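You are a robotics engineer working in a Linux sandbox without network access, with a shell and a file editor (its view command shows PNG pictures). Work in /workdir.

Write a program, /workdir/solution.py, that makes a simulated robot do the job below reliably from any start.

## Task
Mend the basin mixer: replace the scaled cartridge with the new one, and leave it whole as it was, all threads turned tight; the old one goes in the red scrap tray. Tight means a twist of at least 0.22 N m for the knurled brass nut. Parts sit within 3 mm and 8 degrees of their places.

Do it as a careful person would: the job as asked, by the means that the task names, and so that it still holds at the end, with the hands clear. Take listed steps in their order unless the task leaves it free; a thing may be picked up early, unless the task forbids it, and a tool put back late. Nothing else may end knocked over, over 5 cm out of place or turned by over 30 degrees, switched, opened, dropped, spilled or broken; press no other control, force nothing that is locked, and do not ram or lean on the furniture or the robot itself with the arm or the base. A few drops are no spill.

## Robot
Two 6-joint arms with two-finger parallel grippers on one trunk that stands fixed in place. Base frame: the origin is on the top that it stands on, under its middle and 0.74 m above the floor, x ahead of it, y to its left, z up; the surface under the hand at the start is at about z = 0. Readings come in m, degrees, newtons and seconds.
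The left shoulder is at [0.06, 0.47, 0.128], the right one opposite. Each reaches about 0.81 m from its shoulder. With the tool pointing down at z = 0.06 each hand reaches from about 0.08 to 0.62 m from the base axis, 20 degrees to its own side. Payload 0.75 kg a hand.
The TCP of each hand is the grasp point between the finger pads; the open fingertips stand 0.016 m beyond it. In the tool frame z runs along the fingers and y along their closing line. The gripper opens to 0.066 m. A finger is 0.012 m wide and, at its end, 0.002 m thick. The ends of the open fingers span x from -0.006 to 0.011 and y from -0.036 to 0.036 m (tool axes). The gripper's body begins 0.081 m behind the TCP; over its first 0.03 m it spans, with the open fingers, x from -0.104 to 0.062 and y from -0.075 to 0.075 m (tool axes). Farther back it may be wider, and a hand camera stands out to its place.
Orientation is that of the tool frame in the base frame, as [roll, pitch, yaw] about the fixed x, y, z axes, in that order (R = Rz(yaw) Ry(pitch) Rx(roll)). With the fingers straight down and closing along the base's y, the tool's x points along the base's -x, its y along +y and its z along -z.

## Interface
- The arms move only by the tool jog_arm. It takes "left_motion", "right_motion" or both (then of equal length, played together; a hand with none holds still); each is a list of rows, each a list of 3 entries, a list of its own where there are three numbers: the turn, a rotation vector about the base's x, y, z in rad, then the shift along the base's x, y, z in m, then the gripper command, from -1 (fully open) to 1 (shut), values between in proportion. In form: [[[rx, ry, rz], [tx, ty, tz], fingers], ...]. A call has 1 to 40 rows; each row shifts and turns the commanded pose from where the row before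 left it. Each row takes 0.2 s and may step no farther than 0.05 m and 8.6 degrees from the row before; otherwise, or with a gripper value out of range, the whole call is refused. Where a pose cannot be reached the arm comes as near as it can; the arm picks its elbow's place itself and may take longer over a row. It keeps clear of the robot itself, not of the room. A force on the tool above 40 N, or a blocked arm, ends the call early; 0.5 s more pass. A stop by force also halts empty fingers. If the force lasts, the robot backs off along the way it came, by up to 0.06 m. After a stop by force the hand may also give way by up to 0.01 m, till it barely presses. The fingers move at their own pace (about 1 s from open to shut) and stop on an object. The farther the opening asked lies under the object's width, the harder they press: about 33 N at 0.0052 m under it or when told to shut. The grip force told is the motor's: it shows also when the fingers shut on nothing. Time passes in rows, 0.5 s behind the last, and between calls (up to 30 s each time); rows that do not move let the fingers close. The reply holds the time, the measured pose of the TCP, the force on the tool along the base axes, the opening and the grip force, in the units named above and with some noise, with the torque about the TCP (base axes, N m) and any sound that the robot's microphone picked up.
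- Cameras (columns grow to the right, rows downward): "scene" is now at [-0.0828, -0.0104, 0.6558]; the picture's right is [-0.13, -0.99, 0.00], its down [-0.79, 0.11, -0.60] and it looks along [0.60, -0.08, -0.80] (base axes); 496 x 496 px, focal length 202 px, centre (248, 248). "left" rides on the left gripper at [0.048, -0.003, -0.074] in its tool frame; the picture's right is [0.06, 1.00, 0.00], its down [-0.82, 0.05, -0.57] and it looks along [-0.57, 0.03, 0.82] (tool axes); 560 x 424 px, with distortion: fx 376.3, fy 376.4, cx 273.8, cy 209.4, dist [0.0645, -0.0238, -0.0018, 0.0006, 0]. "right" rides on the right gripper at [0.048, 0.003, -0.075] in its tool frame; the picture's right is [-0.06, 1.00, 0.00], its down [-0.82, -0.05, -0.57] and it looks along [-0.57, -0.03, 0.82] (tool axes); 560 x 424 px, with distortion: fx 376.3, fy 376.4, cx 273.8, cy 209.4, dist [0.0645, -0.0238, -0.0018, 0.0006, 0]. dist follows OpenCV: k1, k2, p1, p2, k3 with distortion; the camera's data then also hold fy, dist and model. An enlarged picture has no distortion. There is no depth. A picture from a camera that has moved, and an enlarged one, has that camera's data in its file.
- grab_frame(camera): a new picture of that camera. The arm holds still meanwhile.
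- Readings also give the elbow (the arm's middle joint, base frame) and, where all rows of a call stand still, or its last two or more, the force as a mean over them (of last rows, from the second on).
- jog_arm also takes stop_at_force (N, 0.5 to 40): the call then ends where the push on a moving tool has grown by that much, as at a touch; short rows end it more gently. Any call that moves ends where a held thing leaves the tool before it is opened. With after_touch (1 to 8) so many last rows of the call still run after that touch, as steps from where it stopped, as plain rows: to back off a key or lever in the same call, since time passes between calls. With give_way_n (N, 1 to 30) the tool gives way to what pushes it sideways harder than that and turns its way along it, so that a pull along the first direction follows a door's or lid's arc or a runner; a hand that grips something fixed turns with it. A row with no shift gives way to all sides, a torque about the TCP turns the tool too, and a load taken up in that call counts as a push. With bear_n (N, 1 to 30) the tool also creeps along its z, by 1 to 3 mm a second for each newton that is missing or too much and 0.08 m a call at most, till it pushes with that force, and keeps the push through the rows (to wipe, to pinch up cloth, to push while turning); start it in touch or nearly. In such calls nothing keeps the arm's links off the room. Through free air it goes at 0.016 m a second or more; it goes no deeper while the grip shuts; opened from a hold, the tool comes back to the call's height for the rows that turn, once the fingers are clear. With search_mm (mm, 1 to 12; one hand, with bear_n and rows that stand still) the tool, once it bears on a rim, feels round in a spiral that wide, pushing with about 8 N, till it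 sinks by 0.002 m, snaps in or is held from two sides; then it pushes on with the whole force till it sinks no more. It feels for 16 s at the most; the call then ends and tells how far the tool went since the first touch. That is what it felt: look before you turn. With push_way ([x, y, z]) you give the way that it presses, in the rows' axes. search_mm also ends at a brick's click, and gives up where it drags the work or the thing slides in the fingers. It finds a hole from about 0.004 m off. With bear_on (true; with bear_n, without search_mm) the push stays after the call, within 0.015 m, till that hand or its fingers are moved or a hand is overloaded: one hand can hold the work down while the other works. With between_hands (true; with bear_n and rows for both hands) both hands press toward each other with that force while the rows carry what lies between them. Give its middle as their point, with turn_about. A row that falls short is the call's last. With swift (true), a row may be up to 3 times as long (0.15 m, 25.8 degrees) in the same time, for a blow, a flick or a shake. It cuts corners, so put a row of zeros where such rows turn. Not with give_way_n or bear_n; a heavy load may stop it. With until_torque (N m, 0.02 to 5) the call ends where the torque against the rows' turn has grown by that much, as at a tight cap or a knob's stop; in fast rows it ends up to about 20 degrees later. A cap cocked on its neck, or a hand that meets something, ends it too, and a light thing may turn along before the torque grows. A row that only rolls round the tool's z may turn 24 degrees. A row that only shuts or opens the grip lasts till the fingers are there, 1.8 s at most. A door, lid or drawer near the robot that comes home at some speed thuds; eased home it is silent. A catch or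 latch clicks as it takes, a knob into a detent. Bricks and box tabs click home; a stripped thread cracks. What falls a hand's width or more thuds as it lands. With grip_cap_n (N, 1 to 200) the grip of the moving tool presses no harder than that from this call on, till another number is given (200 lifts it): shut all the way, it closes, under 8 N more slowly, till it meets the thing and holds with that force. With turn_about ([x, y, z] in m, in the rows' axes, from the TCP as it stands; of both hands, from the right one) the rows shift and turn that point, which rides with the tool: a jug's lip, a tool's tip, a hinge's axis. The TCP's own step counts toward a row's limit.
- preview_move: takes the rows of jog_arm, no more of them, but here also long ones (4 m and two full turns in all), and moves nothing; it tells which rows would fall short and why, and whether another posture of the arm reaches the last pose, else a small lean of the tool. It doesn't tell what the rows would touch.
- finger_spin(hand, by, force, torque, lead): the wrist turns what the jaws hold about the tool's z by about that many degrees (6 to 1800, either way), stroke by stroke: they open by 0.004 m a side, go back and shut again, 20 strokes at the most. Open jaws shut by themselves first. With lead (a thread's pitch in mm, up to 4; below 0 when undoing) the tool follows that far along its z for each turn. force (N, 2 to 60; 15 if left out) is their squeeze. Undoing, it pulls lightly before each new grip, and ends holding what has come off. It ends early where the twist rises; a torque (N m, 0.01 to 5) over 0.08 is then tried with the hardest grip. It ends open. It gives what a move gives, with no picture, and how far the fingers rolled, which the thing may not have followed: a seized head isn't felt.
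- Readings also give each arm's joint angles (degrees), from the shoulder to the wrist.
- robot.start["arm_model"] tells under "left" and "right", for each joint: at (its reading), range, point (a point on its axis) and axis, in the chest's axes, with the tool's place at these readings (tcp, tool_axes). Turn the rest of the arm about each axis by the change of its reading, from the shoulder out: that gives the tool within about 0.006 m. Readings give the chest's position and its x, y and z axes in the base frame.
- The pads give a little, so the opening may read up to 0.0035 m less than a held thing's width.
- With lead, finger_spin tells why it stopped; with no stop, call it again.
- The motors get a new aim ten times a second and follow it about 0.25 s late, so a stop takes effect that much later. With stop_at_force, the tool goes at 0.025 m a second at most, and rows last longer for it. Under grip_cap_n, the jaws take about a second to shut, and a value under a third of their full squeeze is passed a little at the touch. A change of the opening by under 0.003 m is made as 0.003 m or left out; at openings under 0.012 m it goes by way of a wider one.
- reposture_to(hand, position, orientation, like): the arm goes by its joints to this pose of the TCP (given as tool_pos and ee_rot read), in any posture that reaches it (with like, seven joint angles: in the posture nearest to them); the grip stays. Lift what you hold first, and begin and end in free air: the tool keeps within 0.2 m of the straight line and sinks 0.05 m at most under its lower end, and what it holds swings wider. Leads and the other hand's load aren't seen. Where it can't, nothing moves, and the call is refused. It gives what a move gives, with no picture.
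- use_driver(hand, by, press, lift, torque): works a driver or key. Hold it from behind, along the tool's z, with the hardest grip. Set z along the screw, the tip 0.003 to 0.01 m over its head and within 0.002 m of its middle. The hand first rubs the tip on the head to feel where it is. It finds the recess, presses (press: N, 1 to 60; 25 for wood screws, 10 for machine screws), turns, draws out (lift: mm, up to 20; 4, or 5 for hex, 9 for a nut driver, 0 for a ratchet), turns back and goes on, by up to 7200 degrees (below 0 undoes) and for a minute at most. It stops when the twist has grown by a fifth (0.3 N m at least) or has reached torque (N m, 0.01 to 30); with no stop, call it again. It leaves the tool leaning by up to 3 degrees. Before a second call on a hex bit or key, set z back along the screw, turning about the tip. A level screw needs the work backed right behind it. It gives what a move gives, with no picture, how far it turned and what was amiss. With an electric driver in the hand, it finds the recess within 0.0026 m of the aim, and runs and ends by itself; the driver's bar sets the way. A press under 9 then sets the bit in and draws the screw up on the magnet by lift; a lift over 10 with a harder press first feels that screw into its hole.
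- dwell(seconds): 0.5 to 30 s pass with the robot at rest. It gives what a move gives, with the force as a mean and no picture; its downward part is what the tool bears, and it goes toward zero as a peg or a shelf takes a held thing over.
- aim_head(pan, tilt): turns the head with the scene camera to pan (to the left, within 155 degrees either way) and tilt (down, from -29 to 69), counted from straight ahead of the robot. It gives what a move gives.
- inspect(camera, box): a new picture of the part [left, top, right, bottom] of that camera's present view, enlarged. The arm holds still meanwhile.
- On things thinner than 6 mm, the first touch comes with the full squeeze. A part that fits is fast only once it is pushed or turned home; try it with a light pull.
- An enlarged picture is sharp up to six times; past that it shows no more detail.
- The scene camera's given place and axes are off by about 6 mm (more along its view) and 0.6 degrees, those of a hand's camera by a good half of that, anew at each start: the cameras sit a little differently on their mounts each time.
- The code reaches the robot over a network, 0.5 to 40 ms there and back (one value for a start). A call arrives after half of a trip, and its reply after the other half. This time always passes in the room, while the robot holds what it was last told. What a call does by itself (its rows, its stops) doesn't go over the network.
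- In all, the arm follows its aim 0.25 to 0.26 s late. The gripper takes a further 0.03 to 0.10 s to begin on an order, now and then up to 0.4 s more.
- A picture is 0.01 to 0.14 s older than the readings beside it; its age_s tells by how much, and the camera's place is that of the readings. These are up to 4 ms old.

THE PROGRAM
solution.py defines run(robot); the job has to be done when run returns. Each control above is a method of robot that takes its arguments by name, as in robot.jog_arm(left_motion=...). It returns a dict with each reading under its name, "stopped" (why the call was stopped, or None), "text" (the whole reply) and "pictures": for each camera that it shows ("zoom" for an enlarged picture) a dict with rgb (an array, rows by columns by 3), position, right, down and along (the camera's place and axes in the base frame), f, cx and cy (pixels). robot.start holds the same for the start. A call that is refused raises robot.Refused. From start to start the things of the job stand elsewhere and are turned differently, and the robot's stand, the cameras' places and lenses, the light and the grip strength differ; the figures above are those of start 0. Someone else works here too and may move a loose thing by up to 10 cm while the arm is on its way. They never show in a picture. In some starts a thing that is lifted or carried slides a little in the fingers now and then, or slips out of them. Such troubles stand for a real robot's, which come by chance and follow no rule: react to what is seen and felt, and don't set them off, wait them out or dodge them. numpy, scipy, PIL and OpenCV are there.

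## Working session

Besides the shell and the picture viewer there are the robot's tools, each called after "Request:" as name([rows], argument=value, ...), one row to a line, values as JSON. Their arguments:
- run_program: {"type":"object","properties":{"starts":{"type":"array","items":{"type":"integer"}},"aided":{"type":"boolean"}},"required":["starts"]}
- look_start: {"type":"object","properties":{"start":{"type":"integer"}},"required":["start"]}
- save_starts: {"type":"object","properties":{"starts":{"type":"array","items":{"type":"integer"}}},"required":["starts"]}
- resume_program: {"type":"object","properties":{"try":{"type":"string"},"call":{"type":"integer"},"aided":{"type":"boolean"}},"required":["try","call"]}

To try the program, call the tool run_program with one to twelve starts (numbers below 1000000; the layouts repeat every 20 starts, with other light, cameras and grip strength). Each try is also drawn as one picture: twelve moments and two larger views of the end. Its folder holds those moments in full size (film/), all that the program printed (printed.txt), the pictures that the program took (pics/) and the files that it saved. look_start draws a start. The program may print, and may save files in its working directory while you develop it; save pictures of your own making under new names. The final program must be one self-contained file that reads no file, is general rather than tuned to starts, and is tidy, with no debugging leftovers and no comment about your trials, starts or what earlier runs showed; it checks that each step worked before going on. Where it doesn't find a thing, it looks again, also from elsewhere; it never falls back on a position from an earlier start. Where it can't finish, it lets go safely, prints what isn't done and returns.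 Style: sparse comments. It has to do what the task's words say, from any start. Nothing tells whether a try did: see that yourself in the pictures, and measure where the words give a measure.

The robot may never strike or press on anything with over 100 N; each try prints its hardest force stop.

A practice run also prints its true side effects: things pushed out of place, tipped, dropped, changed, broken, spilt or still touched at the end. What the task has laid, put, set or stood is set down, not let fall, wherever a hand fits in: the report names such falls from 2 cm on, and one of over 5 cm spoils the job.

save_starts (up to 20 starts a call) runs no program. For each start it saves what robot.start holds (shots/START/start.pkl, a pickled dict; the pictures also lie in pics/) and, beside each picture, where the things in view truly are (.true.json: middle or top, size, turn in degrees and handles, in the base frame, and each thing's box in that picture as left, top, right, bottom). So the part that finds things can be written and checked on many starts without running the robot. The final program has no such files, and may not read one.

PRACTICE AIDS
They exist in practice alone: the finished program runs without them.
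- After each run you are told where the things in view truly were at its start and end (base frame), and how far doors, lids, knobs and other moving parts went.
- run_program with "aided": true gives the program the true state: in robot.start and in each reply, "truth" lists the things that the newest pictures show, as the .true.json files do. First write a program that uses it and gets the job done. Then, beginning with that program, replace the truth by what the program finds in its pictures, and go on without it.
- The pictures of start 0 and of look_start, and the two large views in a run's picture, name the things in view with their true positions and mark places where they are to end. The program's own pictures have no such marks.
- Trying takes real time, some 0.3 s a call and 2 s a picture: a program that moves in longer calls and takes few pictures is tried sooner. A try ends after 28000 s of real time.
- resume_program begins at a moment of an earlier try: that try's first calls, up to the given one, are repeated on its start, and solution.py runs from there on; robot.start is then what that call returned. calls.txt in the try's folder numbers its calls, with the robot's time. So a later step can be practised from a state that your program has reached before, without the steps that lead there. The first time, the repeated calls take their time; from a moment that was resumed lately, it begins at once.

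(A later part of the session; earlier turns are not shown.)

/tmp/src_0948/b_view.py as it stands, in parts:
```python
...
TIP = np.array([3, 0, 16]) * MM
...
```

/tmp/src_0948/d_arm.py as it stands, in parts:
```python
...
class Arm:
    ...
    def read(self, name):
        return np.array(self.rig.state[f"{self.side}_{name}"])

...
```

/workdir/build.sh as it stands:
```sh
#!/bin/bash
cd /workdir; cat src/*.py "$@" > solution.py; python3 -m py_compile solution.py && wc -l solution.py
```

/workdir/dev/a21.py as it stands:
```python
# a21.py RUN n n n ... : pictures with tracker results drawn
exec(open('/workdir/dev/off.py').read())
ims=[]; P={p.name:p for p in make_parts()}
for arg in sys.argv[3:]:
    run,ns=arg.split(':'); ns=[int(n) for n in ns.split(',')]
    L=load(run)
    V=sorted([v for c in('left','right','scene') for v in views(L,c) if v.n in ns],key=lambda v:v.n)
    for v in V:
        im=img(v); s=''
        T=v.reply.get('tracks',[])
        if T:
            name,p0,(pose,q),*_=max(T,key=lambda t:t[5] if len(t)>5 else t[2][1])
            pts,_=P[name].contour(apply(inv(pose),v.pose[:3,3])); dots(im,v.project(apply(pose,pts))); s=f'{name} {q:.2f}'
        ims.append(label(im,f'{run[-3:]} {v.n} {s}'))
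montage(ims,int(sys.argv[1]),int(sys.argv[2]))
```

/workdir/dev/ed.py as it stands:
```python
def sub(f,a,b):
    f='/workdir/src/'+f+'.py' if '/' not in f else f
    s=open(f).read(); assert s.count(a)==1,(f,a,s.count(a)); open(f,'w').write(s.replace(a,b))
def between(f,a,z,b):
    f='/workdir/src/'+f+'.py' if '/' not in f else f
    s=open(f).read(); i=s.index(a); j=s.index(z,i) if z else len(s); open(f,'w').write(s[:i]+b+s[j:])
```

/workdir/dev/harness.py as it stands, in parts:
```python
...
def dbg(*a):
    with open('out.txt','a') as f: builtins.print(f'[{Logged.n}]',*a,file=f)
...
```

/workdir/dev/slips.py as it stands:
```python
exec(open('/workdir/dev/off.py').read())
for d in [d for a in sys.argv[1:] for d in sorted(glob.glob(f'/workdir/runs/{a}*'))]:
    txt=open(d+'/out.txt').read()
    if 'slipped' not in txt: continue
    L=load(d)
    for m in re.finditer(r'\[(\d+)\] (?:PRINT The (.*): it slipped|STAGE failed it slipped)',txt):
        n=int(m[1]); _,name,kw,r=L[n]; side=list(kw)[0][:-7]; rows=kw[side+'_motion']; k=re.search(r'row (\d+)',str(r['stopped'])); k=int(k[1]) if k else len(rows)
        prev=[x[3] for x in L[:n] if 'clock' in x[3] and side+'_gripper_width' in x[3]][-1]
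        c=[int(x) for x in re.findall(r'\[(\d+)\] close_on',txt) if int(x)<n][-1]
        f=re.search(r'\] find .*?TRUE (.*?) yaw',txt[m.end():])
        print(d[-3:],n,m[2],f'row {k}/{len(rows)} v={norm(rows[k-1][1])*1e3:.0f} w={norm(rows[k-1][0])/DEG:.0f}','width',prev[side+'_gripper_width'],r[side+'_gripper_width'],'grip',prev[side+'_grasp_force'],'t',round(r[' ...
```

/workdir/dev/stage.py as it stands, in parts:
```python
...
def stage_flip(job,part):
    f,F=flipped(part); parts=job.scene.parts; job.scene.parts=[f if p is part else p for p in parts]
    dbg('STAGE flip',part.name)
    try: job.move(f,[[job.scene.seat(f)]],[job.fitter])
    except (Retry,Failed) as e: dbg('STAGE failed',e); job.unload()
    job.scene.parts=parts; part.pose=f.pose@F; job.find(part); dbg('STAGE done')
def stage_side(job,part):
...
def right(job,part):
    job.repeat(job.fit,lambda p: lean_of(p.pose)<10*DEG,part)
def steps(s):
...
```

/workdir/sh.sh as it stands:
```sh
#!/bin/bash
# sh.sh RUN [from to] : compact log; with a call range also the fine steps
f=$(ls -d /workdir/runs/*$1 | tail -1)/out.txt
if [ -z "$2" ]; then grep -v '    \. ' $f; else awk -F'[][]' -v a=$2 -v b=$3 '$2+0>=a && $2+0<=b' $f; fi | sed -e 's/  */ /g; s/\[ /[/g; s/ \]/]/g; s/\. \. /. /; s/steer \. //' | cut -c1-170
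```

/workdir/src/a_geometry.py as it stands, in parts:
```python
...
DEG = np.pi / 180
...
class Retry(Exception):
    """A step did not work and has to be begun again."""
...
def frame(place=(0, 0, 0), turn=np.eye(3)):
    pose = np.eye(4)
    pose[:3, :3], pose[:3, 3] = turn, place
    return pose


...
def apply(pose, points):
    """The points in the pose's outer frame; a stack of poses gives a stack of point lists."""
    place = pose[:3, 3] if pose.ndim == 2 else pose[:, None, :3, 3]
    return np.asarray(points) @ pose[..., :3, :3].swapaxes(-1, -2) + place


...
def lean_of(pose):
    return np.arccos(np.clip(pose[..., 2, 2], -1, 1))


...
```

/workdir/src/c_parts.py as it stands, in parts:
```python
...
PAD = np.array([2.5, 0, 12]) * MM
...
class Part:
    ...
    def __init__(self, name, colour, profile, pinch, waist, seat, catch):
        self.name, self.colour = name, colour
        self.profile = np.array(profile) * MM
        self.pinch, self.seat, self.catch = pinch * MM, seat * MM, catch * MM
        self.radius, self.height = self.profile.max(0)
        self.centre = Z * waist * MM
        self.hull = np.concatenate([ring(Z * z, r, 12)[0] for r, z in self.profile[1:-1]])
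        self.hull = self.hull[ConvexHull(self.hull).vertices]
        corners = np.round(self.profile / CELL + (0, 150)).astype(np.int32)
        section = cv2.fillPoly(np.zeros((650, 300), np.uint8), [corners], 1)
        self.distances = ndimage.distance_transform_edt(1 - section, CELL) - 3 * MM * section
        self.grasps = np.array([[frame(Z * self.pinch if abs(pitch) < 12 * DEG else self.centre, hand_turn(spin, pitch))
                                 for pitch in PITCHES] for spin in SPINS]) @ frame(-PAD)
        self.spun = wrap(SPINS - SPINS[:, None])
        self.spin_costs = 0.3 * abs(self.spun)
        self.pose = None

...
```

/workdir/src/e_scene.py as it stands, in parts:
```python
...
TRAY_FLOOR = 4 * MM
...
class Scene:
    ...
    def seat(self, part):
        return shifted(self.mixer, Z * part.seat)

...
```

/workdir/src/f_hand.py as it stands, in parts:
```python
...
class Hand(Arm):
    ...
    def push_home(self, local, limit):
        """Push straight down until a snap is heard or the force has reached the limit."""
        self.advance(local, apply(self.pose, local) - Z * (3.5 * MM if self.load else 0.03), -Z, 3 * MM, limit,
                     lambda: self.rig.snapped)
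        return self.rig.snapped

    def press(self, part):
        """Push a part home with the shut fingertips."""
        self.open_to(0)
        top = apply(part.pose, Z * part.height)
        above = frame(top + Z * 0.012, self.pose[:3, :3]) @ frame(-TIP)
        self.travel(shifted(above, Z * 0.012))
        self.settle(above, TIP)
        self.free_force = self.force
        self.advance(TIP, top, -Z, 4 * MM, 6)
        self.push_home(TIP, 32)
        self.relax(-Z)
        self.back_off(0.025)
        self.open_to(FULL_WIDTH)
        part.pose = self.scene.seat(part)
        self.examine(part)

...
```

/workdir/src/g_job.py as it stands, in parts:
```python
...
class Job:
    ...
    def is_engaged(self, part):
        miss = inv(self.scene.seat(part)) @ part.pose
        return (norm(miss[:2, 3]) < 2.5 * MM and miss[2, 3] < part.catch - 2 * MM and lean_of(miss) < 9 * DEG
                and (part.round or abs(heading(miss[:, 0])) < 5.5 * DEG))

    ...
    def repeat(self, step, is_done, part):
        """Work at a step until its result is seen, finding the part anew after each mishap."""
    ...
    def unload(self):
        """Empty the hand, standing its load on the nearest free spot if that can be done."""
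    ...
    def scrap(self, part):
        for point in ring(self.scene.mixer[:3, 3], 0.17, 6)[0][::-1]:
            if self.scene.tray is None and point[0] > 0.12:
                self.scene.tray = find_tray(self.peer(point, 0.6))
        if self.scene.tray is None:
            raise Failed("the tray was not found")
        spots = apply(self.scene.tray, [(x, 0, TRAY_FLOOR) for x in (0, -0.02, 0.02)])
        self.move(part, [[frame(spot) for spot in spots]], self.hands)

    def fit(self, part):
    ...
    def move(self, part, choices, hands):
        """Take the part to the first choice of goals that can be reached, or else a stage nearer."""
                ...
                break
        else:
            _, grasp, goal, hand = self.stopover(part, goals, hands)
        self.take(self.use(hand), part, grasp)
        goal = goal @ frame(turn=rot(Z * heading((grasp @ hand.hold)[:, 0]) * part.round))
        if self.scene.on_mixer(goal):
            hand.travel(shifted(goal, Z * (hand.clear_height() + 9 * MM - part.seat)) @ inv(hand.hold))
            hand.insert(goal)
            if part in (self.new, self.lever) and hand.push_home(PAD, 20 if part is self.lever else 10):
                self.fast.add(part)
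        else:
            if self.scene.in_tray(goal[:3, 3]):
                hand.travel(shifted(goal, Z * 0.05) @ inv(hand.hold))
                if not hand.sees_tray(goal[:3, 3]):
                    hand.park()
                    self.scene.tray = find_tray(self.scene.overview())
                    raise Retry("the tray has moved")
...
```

```bash
cd /workdir && cat > /tmp/e.py <<'E'
exec(open('/workdir/dev/ed.py').read())
sub('g_job','< 5.5 * DEG','< 4.5 * DEG')
sub('c_parts','self.spin_costs = 0.3 * abs(self.spun)','self.spin_costs = 2 * abs(self.spun)')
sub('g_job','hand.push_home(PAD, 20 if part is self.lever else 10)','hand.push_home(PAD, 10)')
sub('f_hand','self.push_home(TIP, 32)','self.push_home(TIP, 33)')
sub('g_job','''        spots = apply(self.scene.tray, [(x, 0, TRAY_FLOOR) for x in (0, -0.02, 0.02)])
        self.move(part, [[frame(spot) for spot in spots]], self.hands)
''','''        goals = [frame(apply(self.scene.tray, (x, 0, TRAY_FLOOR))) for x in (0, -0.02, 0.02)]
        self.move(part, [goals[:1], goals], self.hands)
''')
sub('/workdir/dev/stage.py','''    try: job.move(f,[[job.scene.seat(f)]],[job.fitter])
    except (Retry,Failed) as e: dbg('STAGE failed',e); job.unload()
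''','''    job.find=lambda p: None
    try: job.move(f,[[job.scene.seat(f)]],[job.fitter])
    except (Retry,Failed) as e: dbg('STAGE failed',e); job.unload()
    del job.find
''')
sub('/workdir/dev/stage.py',"    job.repeat(job.fit,lambda p: lean_of(p.pose)<10*DEG,part)","    job.repeat(job.fit,lambda p: lean_of(p.pose)<15*DEG,part); job.repeat(job.lay_aside,job.is_off,part)")
E
python3 /tmp/e.py; python3 -u dev/fake.py 0 2 4 6 7 11 14 16 2>&1 | cut -c1-330;  ./build.sh dev/harness.py dev/trace.py dev/stage.py
```

```text
0 [6, 8] 371 1322 6s L:lev(0.30,0.12)t5r34 L:cov(0.30,0.10)t0r18 L:nut(0.30,0.10)t0r3 L:old(0.30,0.10)t10r3 L:new(0.22,0.20)t0r60 L:nut(0.13,0.18)t0r1 L:nut(0.30,0.10)t0r-0 L:cov(0.16,0.27)t0r11 L:lev(0.28,0.30)t5r55
2 [6, 8] 431 1576 34s L:lev(0.31,0.08)t0r31 L:cov(0.31,0.06)t5r1 L:nut(0.31,0.06)t0r31 L:old(0.31,0.06)t0r1 R:old(0.22,-0.06)t0r9 R:new(0.14,-0.14)t0r16 L:new(0.22,-0.06)t0r-13 L:nut(0.19,0.06)t0r18 L:nut(0.31,0.06)t0r-0 L:cov(0.28,0.24)t5r15 L:lev(0.19,0.18)t0r22
4 [5, 8] 399 1508 15s L:lev(0.20,0.12)t5r23 L:cov(0.20,0.10)t0r-68 L:nut(0.20,0.10)t0r6 L:old(0.20,0.10)t0r6 R:old(0.22,-0.03)t0r40 L:new(0.32,-0.05)t5r-4 L:nut(0.31,0.21)t0r35 L:nut(0.20,0.10)t0r-0 L:cov(0.22,0.30)t0r-31 L:lev(0.10,0.24)t5r11
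6 [6, 8] 382 1460 13s L:lev(0.24,0.07)t0r24 L:cov(0.24,0.05)t5r25 L:nut(0.24,0.05)t0r-96 L:old(0.24,0.05)t0r24 L:new(0.24,-0.13)t15r2 L:new(0.37,0.12)t0r11 L:nut(0.31,0.21)t0r-67 L:nut(0.24,0.05)t0r0 L:cov(0.22,0.24)t5r40 L:lev(0.13,0.18)t0r13
7 [6, 8] 433 1668 20s L:lev(0.30,0.11)t0r33 L:cov(0.30,0.09)t5r-114 L:nut(0.30,0.09)t0r18 L:old(0.30,0.09)t0r-12 R:old(0.25,-0.06)t0r5 R:new(0.17,-0.19)t0r-6 L:new(0.22,-0.06)t0r-13 L:nut(0.13,0.12)t0r14 L:nut(0.30,0.09)t0r-0 L:cov(0.28,0.27)t5r-125 L:lev(0.19,0.21)t0r25
11 [5, 8] 431 1552 16s L:lev(0.31,0.17)t0r38 L:cov(0.31,0.15)t5r9 L:nut(0.31,0.15)t0r38 L:old(0.31,0.15)t0r-22 R:old(0.37,0.00)t0r27 R:new(0.21,-0.14)t0r6 L:new(0.25,-0.03)t0r-9 L:nut(0.19,0.15)t0r29 L:nut(0.31,0.15)t0r0 L:cov(0.28,0.33)t5r32 L:lev(0.19,0.27)t0r30
14 [6, 8] 371 1359 4s R:lev(0.32,0.01)t5r-30 R:cov(0.32,-0.01)t0r-15 R:nut(0.32,-0.01)t0r0 R:old(0.32,-0.01)t0r15 R:new(0.42,-0.12)t0r-1 R:nut(0.13,-0.24)t0r28 R:nut(0.32,-0.01)t0r0 R:cov(0.19,0.03)t0r0 R:lev(0.16,-0.12)t5r-20
16 [6, 8] 407 1527 9s L:lev(0.25,0.07)t10r28 L:cov(0.25,0.05)t5r10 L:nut(0.25,0.05)t0r25 R:old(0.25,0.05)t5r10 R:new(0.21,-0.14)t0r5 L:new(0.13,-0.06)t0r7 L:nut(0.13,0.09)t0r6 L:nut(0.25,0.05)t0r0 L:cov(0.25,0.24)t5r29 L:lev(0.16,0.21)t10r28
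1803 solution.py
```

Request:
run_program(starts=[241,243,248,254,257], aided=true)

```text
start 241: the program ran to its end; ended at 1131 s after 713 calls; force stops 0; side effects: none; picture: runs/027_start241/film.png
truly, at the start (base frame, m): new cartridge middle [0.224, -0.046, 0.035], turned -108.0 degrees; chrome cover middle [0.255, 0.1, 0.138], turned -90.0 degrees; mixer lever middle [0.255, 0.135, 0.167], turned -90.0 degrees; red scrap tray top [0.317, -0.141, 0.004], turned 6.0 degrees; mixer leaflet middle [0.595, 0.071, 0.133], turned -72.0 degrees
truly, at the end (base frame, m): new cartridge middle [0.224, -0.046, 0.035], turned -108.0 degrees; chrome cover middle [0.199, 0.299, 0.014], turned -127.0 degrees; knurled brass nut middle [0.37, 0.27, 0.009], turned 157.0 degrees; mixer lever middle [0.141, 0.236, 0.014], turned 141.0 degrees; scaled cartridge middle [0.255, 0.1, 0.137], turned -90.0 degrees; red scrap tray top [0.317, -0.141, 0.004], turned 6.0 degrees; red scrap tray middle [0.317, -0.141, 0.014], turned 6.0 degrees
The mixer is mended.

start 243: the program ran to its end; ended at 2302 s after 1360 calls; force stops 0; side effects: none; picture: runs/027_start243/film.png
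truly, at the start (base frame, m): new cartridge middle [0.166, -0.062, 0.035], turned 51.0 degrees; chrome cover middle [0.305, 0.1, 0.138], turned -90.0 degrees; mixer lever middle [0.305, 0.134, 0.167], turned -90.0 degrees; red scrap tray top [0.354, -0.111, 0.004], turned -179.0 degrees; red scrap tray middle [0.354, -0.111, 0.014], turned -179.0 degrees; mixer leaflet middle [0.627, 0.039, 0.133], turned -108.0 degrees
truly, at the end (base frame, m): new cartridge middle [0.166, -0.062, 0.035], turned 51.0 degrees; chrome cover middle [0.46, 0.255, 0.014], turned -165.0 degrees; knurled brass nut middle [0.233, 0.273, 0.009], turned -168.0 degrees; mixer lever middle [0.127, 0.189, 0.014], turned -24.0 degrees; scaled cartridge middle [0.305, 0.1, 0.137], turned -90.0 degrees; red scrap tray top [0.354, -0.111, 0.004], turned -179.0 degrees
The lever: it is not where it was; trying again.
The lever: it is not where it was; trying again.
The mixer is mended.

start 248: the program ran to its end; ended at 1321 s after 371 calls; force stops 0; side effects: none; picture: runs/027_start248/film.png
truly, at the start (base frame, m): new cartridge middle [0.133, 0.015, 0.035], turned -48.0 degrees; chrome cover middle [0.155, 0.15, 0.138], turned -90.0 degrees; mixer lever middle [0.155, 0.185, 0.167], turned -90.0 degrees; red scrap tray top [0.198, -0.118, 0.004], turned -80.0 degrees
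truly, at the end (base frame, m): new cartridge middle [0.133, 0.015, 0.035], turned -48.0 degrees; chrome cover middle [0.155, 0.15, 0.138], turned -90.0 degrees; mixer lever middle [0.401, 0.322, 0.015], turned 151.0 degrees; scaled cartridge middle [0.155, 0.15, 0.137], turned -90.0 degrees; red scrap tray top [0.198, -0.118, 0.004], turned -80.0 degrees
The lever: it is not where it was; trying again.
The lever: it is out of reach; trying again.
The lever: it is out of reach; trying again.
The lever: it is out of reach; trying again.
The lever: it is out of reach; trying again.
The lever: it is out of reach; trying again.
The lever: it is out of reach; trying again.
The lever: it is out of reach; trying again.
The lever: it is out of reach; trying again.
The lever: it is out of reach; trying again.
The lever: it is out of reach; trying again.
The lever: it is out of reach; trying again.
The lever: it is out of reach; trying again.
The lever: it is out of reach; trying again.
The lever: it is out of reach; trying again.
Stopped: too many mishaps with the lever. Not done: right; off; flip; right; side; right; off; flip; right.

start 254: the program ran to its end; ended at 1635 s after 655 calls; force stops 0; side effects: none; picture: runs/027_start254/film.png
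truly, at the start (base frame, m): new cartridge middle [0.417, -0.12, 0.035], turned 13.0 degrees; chrome cover middle [0.305, 0.0, 0.138], turned -90.0 degrees; mixer lever middle [0.305, 0.035, 0.167], turned -90.0 degrees; red scrap tray top [0.277, -0.188, 0.004], turned -106.0 degrees; red scrap tray middle [0.277, -0.188, 0.014], turned -106.0 degrees; mixer leaflet middle [0.609, -0.002, 0.133], turned -87.0 degrees
truly, at the end (base frame, m): new cartridge middle [0.417, -0.12, 0.035], turned 13.0 degrees; chrome cover middle [0.133, -0.146, 0.014], turned 84.0 degrees; knurled brass nut middle [0.296, -0.011, 0.157], turned 30.0 degrees; mixer lever middle [0.547, -0.448, 0.014], turned 30.0 degrees; scaled cartridge middle [0.304, -0.001, 0.138], turned -90.0 degrees; red scrap tray top [0.277, -0.188, 0.004], turned -106.0 degrees; red scrap tray middle [0.277, -0.188, 0.014], turned -106.0 degrees
The lever: it is not where it was; trying again.
The lever: it is not where it was; trying again.
The lever: it is not where it was; trying again.
The nut: it slipped out of the fingers; trying again.
Stopped: the nut was not found. Not done: flip; right.

start 257: the program ran to its end; ended at 1292 s after 758 calls; force stops 0; side effects: none; picture: runs/027_start257/film.png
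truly, at the start (base frame, m): new cartridge middle [0.206, -0.017, 0.035], turned 164.0 degrees; chrome cover middle [0.305, 0.1, 0.138], turned -90.0 degrees; mixer lever middle [0.305, 0.134, 0.167], turned -90.0 degrees; red scrap tray top [0.456, -0.106, 0.004], turned 126.0 degrees; red scrap tray middle [0.456, -0.106, 0.014], turned 126.0 degrees; mixer leaflet middle [0.533, 0.222, 0.133], turned -102.0 degrees
truly, at the end (base frame, m): new cartridge middle [0.206, -0.017, 0.035], turned 164.0 degrees; chrome cover middle [0.187, 0.146, 0.014], turned -160.0 degrees; knurled brass nut middle [0.31, 0.323, 0.009], turned 118.0 degrees; mixer lever middle [0.181, 0.292, 0.014], turned 16.0 degrees; scaled cartridge middle [0.305, 0.1, 0.137], turned -90.0 degrees; red scrap tray top [0.456, -0.106, 0.004], turned 126.0 degrees; mixer leaflet middle [0.533, 0.222, 0.133], turned -102.0 degrees
The lever: it is not where it was; trying again.
The nut: it slipped out of the fingers; trying again.
The mixer is mended.
```

```bash
cd /workdir; cat > dev/story.sh <<'E'
#!/bin/bash
# story.sh RUN : one-line story of attitudes
grep -E "STAGE|PRINT|\] find |\] tip_over|> reach_for|\] ! (examine|set_down|close_on)" /workdir/runs/$1/out.txt | sed -E 's/ +/ /g; s/> reach_for (.)[a-z]* (...).* lean ([0-9]+).* pitch ([0-9]+).*/\1\2@\3/; s/find (...).* lean ([0-9]+).*tilt=([0-9]+).*/F\2\/\3/; s/find (...).* lean ([0-9]+).*/F\2/; s/tip_over F=\[(.*)\] Tz.*/tip(\1)/; s/PRINT The [a-z ]*: //; s/; trying again.//; s/STAGE /#/; s/Retry.*//; s/^\[([0-9]+)\] /\1:/' | cut -c1-34 | tr '\n' ' '; echo
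E
chmod +x dev/story.sh; for r in 241 243 254 257; do echo == $r; dev/story.sh 027_start$r; done; dev/story.sh 027_start248 | cut -c1-400
```

```text
== 241
49:F0/0 49:llev@0 96:#flip lever 96:llev@179 137:tip(-0.8 8.1 25.2) 145:F178/178 145:#done 145:llev@178 189:tip(-0.5 1.6 4.5) 197:F0/0 197:#side lever 197:llev@0 240:! examine  240:#failed it is not where it was 246:F89/90 246:#done 246:llev@89 288:lcov@0 339:#flip cover 339:lcov@179 381:tip(3.2 2.1 7.5) 388:F89/90 388:#done 388:lcov@89 432:#side cover 432:lcov@0 481:F90/90 481:#done 481:lcov@90 521:lnut@0 613:#flip nut 613:lnut@179 653:tip(-3.6 4.3 9.7) 660:F178/180 660:#done 660:lnut@178 705:tip(-6.8 0.7 13.3) 713:F0/0 713:PRINT The mixer is mended. 
== 243
49:F0/0 49:llev@0 85:#flip lever 85:llev@179 130:tip(0.4 3.7 2.5) 137:F177/178 137:#done 137:llev@177 141:! examine  141:it is not where it was 149:F176/178 149:llev@176 189:tip( 0.7 5.6 10.1) 196:F12/12 196:#side lever 196:llev@12 244:! examine  244:#failed it is not where it was 249:F90/90 249:#done 249:llev@90 293:llev@88 333:! examine  333:it is not where it was 339:F1/0 339:lcov@0 387:#flip cover 387:lcov@179 425:tip(-6.4 2.2 14.8) 432:F84/90 432:#done 432:lcov@84 478:#side cover 478:lcov@0 525:! examine  525:#failed it is not where it was 530:F178/180 530:#done 530:lcov@178 563:tip( 5.5 1.1 24.4) 571:F177 571:lcov@177 620:tip(-7.5 -0.1 19.4) 632:F178/180 632:lcov@178 673:tip( 1.5 -5.3 15.2) 686:F178/180 686:lcov@178 732:tip( 4.1 -7. 17.2) 744:F178/180 744:lcov@178 788:tip( 1.8 -5.5 16.4) 799:F178/180 799:lcov@178 841:tip( 3.1 -7. 20.3) 853:F178/180 853:lcov@178 898:tip( 0.4 -6.5 16.4) 909:F178/180 909:lcov@178 960:tip( 2.5 -5.2 16.9) 972:F178/180 972:lcov@178 1016:tip( 3.3 -6.4 16.8) 1028:F178/180 1028:lcov@178 1072:tip( 2.7 -8.2 13.3) 1088:F90/90 1088:lcov@90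 1140:lcov@88 1182:lnut@0 1273:#flip nut 1273:lnut@179 1314:tip(-3.9 5.1 19.2) 1321:F179 1321:#done 1321:lnut@179 1353:tip(-3.4 3.1 15.5) 1360:F0/0 1360:PRINT The mixer is mended. 
== 254
52:F0/0 52:rlev@0 84:#flip lever 84:rlev@179 122:tip(2.8 4.3 7.6) 134:F90/90 134:#done 135:llev@90 138:! examine  138:it is not where it was 147:F90/90 148:llev@90 151:! examine  151:it is not where it was 160:F90/90 161:llev@90 211:llev@89 215:! examine  215:it is not where it was 224:F94/90 224:llev@94 274:#side lever 276:rlev@0 319:F1/0 319:#done 319:rcov@0 360:#flip cover 360:rcov@179 404:tip(-0.7 -7.4 9.7) 411:F89/90 411:#done 411:rcov@89 453:#side cover 453:rcov@0 498:F87/90 498:#done 498:rcov@87 545:rnut@0 597:it slipped out of the fingers 605:F107/54 605:#flip nut 605:rnut@72 608:! examine  608:#failed it is not where it was 653:PRINT Stopped: the nut was not 
== 257
52:F0/0 52:llev@0 99:#flip lever 99:llev@179 135:tip(0.7 5.1 5.5) 142:F177/178 142:#done 142:llev@177 146:! examine  146:it is not where it was 154:F178/178 154:llev@178 191:tip(-2.9 1.9 1.9) 197:F1/0 197:#side lever 197:llev@1 225:#failed it slipped out of the  231:F2/0 231:#done 231:lcov@0 279:#flip cover 279:lcov@179 319:tip(-1.4 7.3 13.6) 326:F89/90 326:#done 326:lcov@89 371:#side cover 371:lcov@0 422:F89/90 422:#done 422:lcov@89 471:lnut@0 538:it slipped out of the fingers 547:F0/0 547:lnut@0 590:#flip nut 590:lnut@179 630:tip(-3.8 1.8 14.9) 637:F179 637:#done 637:lnut@179 669:tip(-10.2 -6.7 30.5) 676:F89/90 676:lnut@89 717:lnut@90 758:PRINT The mixer is mended. 
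49:F0/0 49:llev@0 98:#flip lever 98:llev@179 135:tip(-7.7 -3.3 13.9) 142:F89/90 142:#done 142:llev@89 188:llev@88 191:! examine  191:it is not where it was 195:F89/90 195:llev@89 232:#side lever 232:llev@1 274:! examine  274:#failed it is not where it was 279:F90/90 279:#done 279:it is out of reach 285:F89/90 285:it is out of reach 292:F89/90 292:it is out of reach 299:F89/90 299:it is out of reac
```

```bash
cd /workdir && ./sh.sh 027_start254 596 653 | grep -E "search|find" | sed 's/TRUE.*//' | cut -c1-100 | head -12; python3 dev/a21.py 4 470 027_start254:601,602,605,608,138,215 027_start243:141 027_start257:146
```

```text
[603] search [302. -5. 140.] q=0.78 E=0.09 [300.4 -13.1 125.7] lean 14.4 yaw -0.4 
[604] search [416. -36. 0.] q=0.74 E=0.13 [398.7 -21.2 27.] lean 107.4 yaw 136.5 
[605] search [433. 55. 0.] q=0.00 E=-1.00 None 
[605] find nut [398.7 -21.2 27.] lean 107.4 yaw 136.5 
[612] search [415. -36. 0.] q=0.73 E=0.13 [399.3 -21.4 26.1] lean 106.7 yaw 140.5 
[613] search [433. 55. 0.] q=0.00 E=-1.00 None 
[616] search [415. -36. 0.] q=0.00 E=-1.00 None cpu 5.0
[616] search [415. -36. 0.] q=0.00 E=-1.00 None cpu 5.4
[620] search [433. 55. 0.] q=0.00 E=-1.00 None cpu 5.4
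[620] search [433. 55. 0.] q=0.00 E=-1.00 None cpu 5.6
[624] search [351. -6. 0.] q=0.00 E=-1.00 None 
[624] search [351. -6. 0.] q=0.00 E=-1.00 None 
```

View /tmp/m.png

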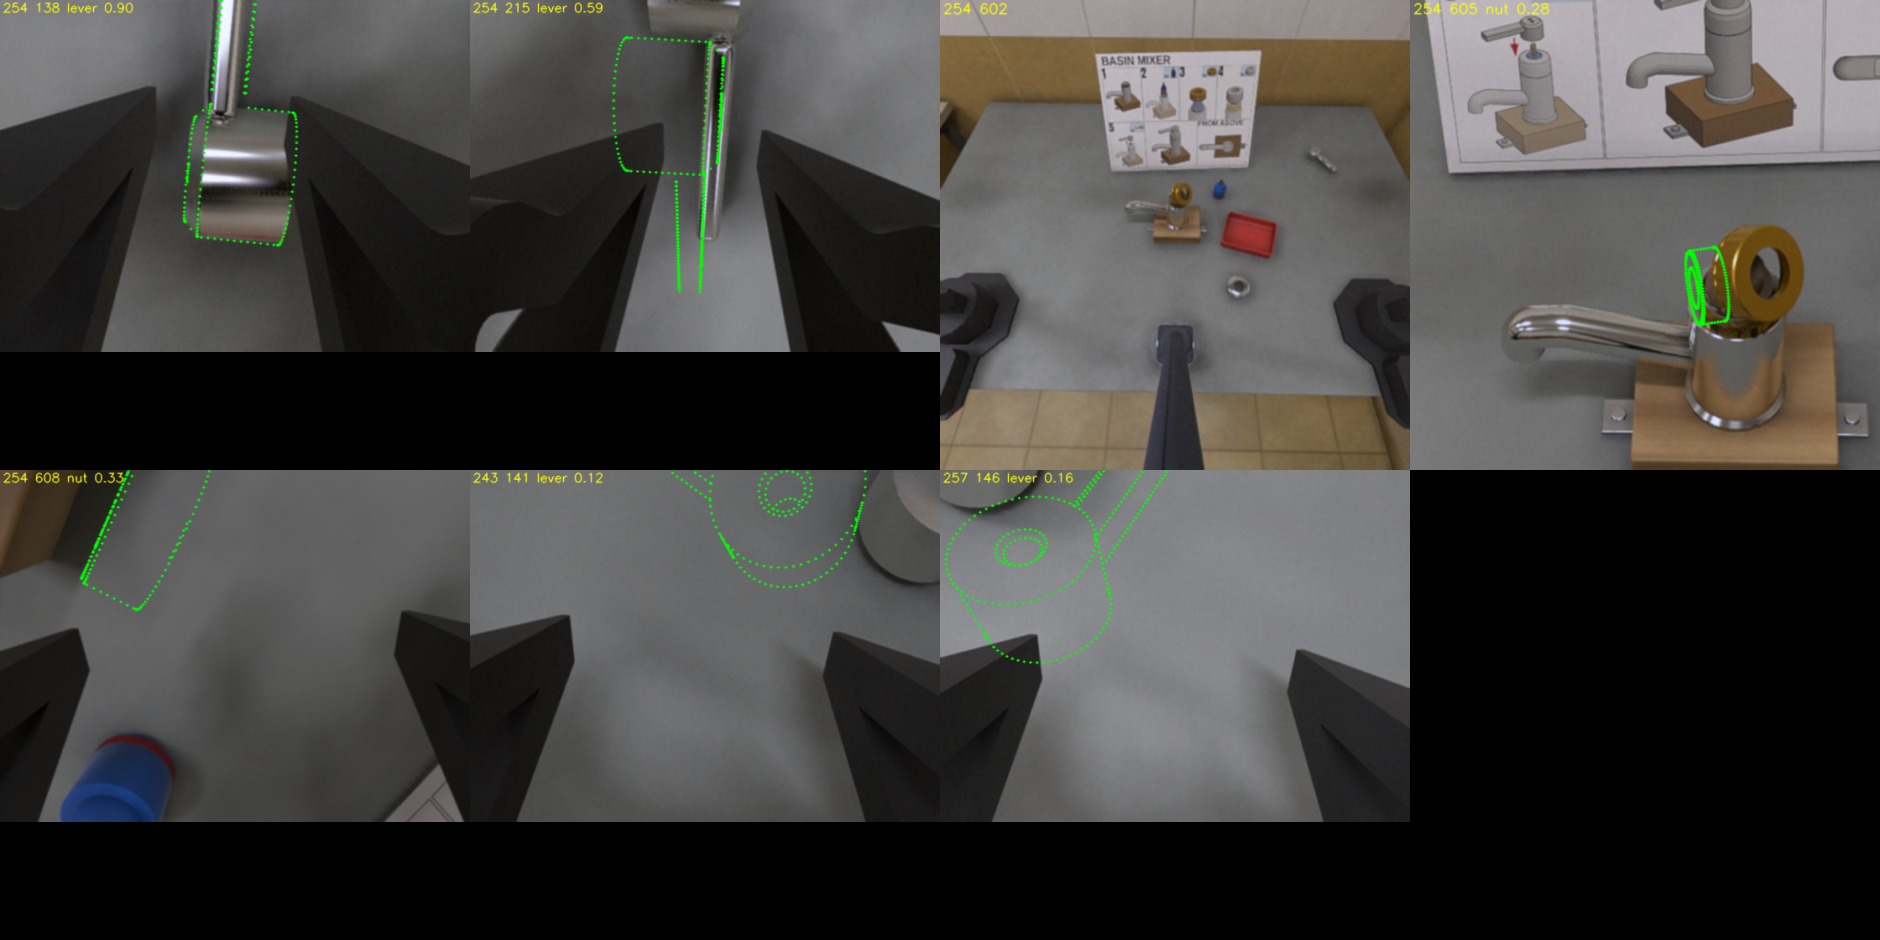

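```bash
cd /workdir && ls && cat build.sh && wc -l src/*.py
```

```text
__pycache__
bak
build.sh
dev
mont.py
pics
runs
sh.sh
shots
solution.py
src
start0
#!/bin/bash
cd /workdir; cat src/*.py "$@" > solution.py; python3 -m py_compile solution.py && wc -l solution.py
  144 src/a_geometry.py
  222 src/b_view.py
  203 src/c_parts.py
  235 src/d_arm.py
  203 src/e_scene.py
  422 src/f_hand.py
  247 src/g_job.py
 1676 total
```

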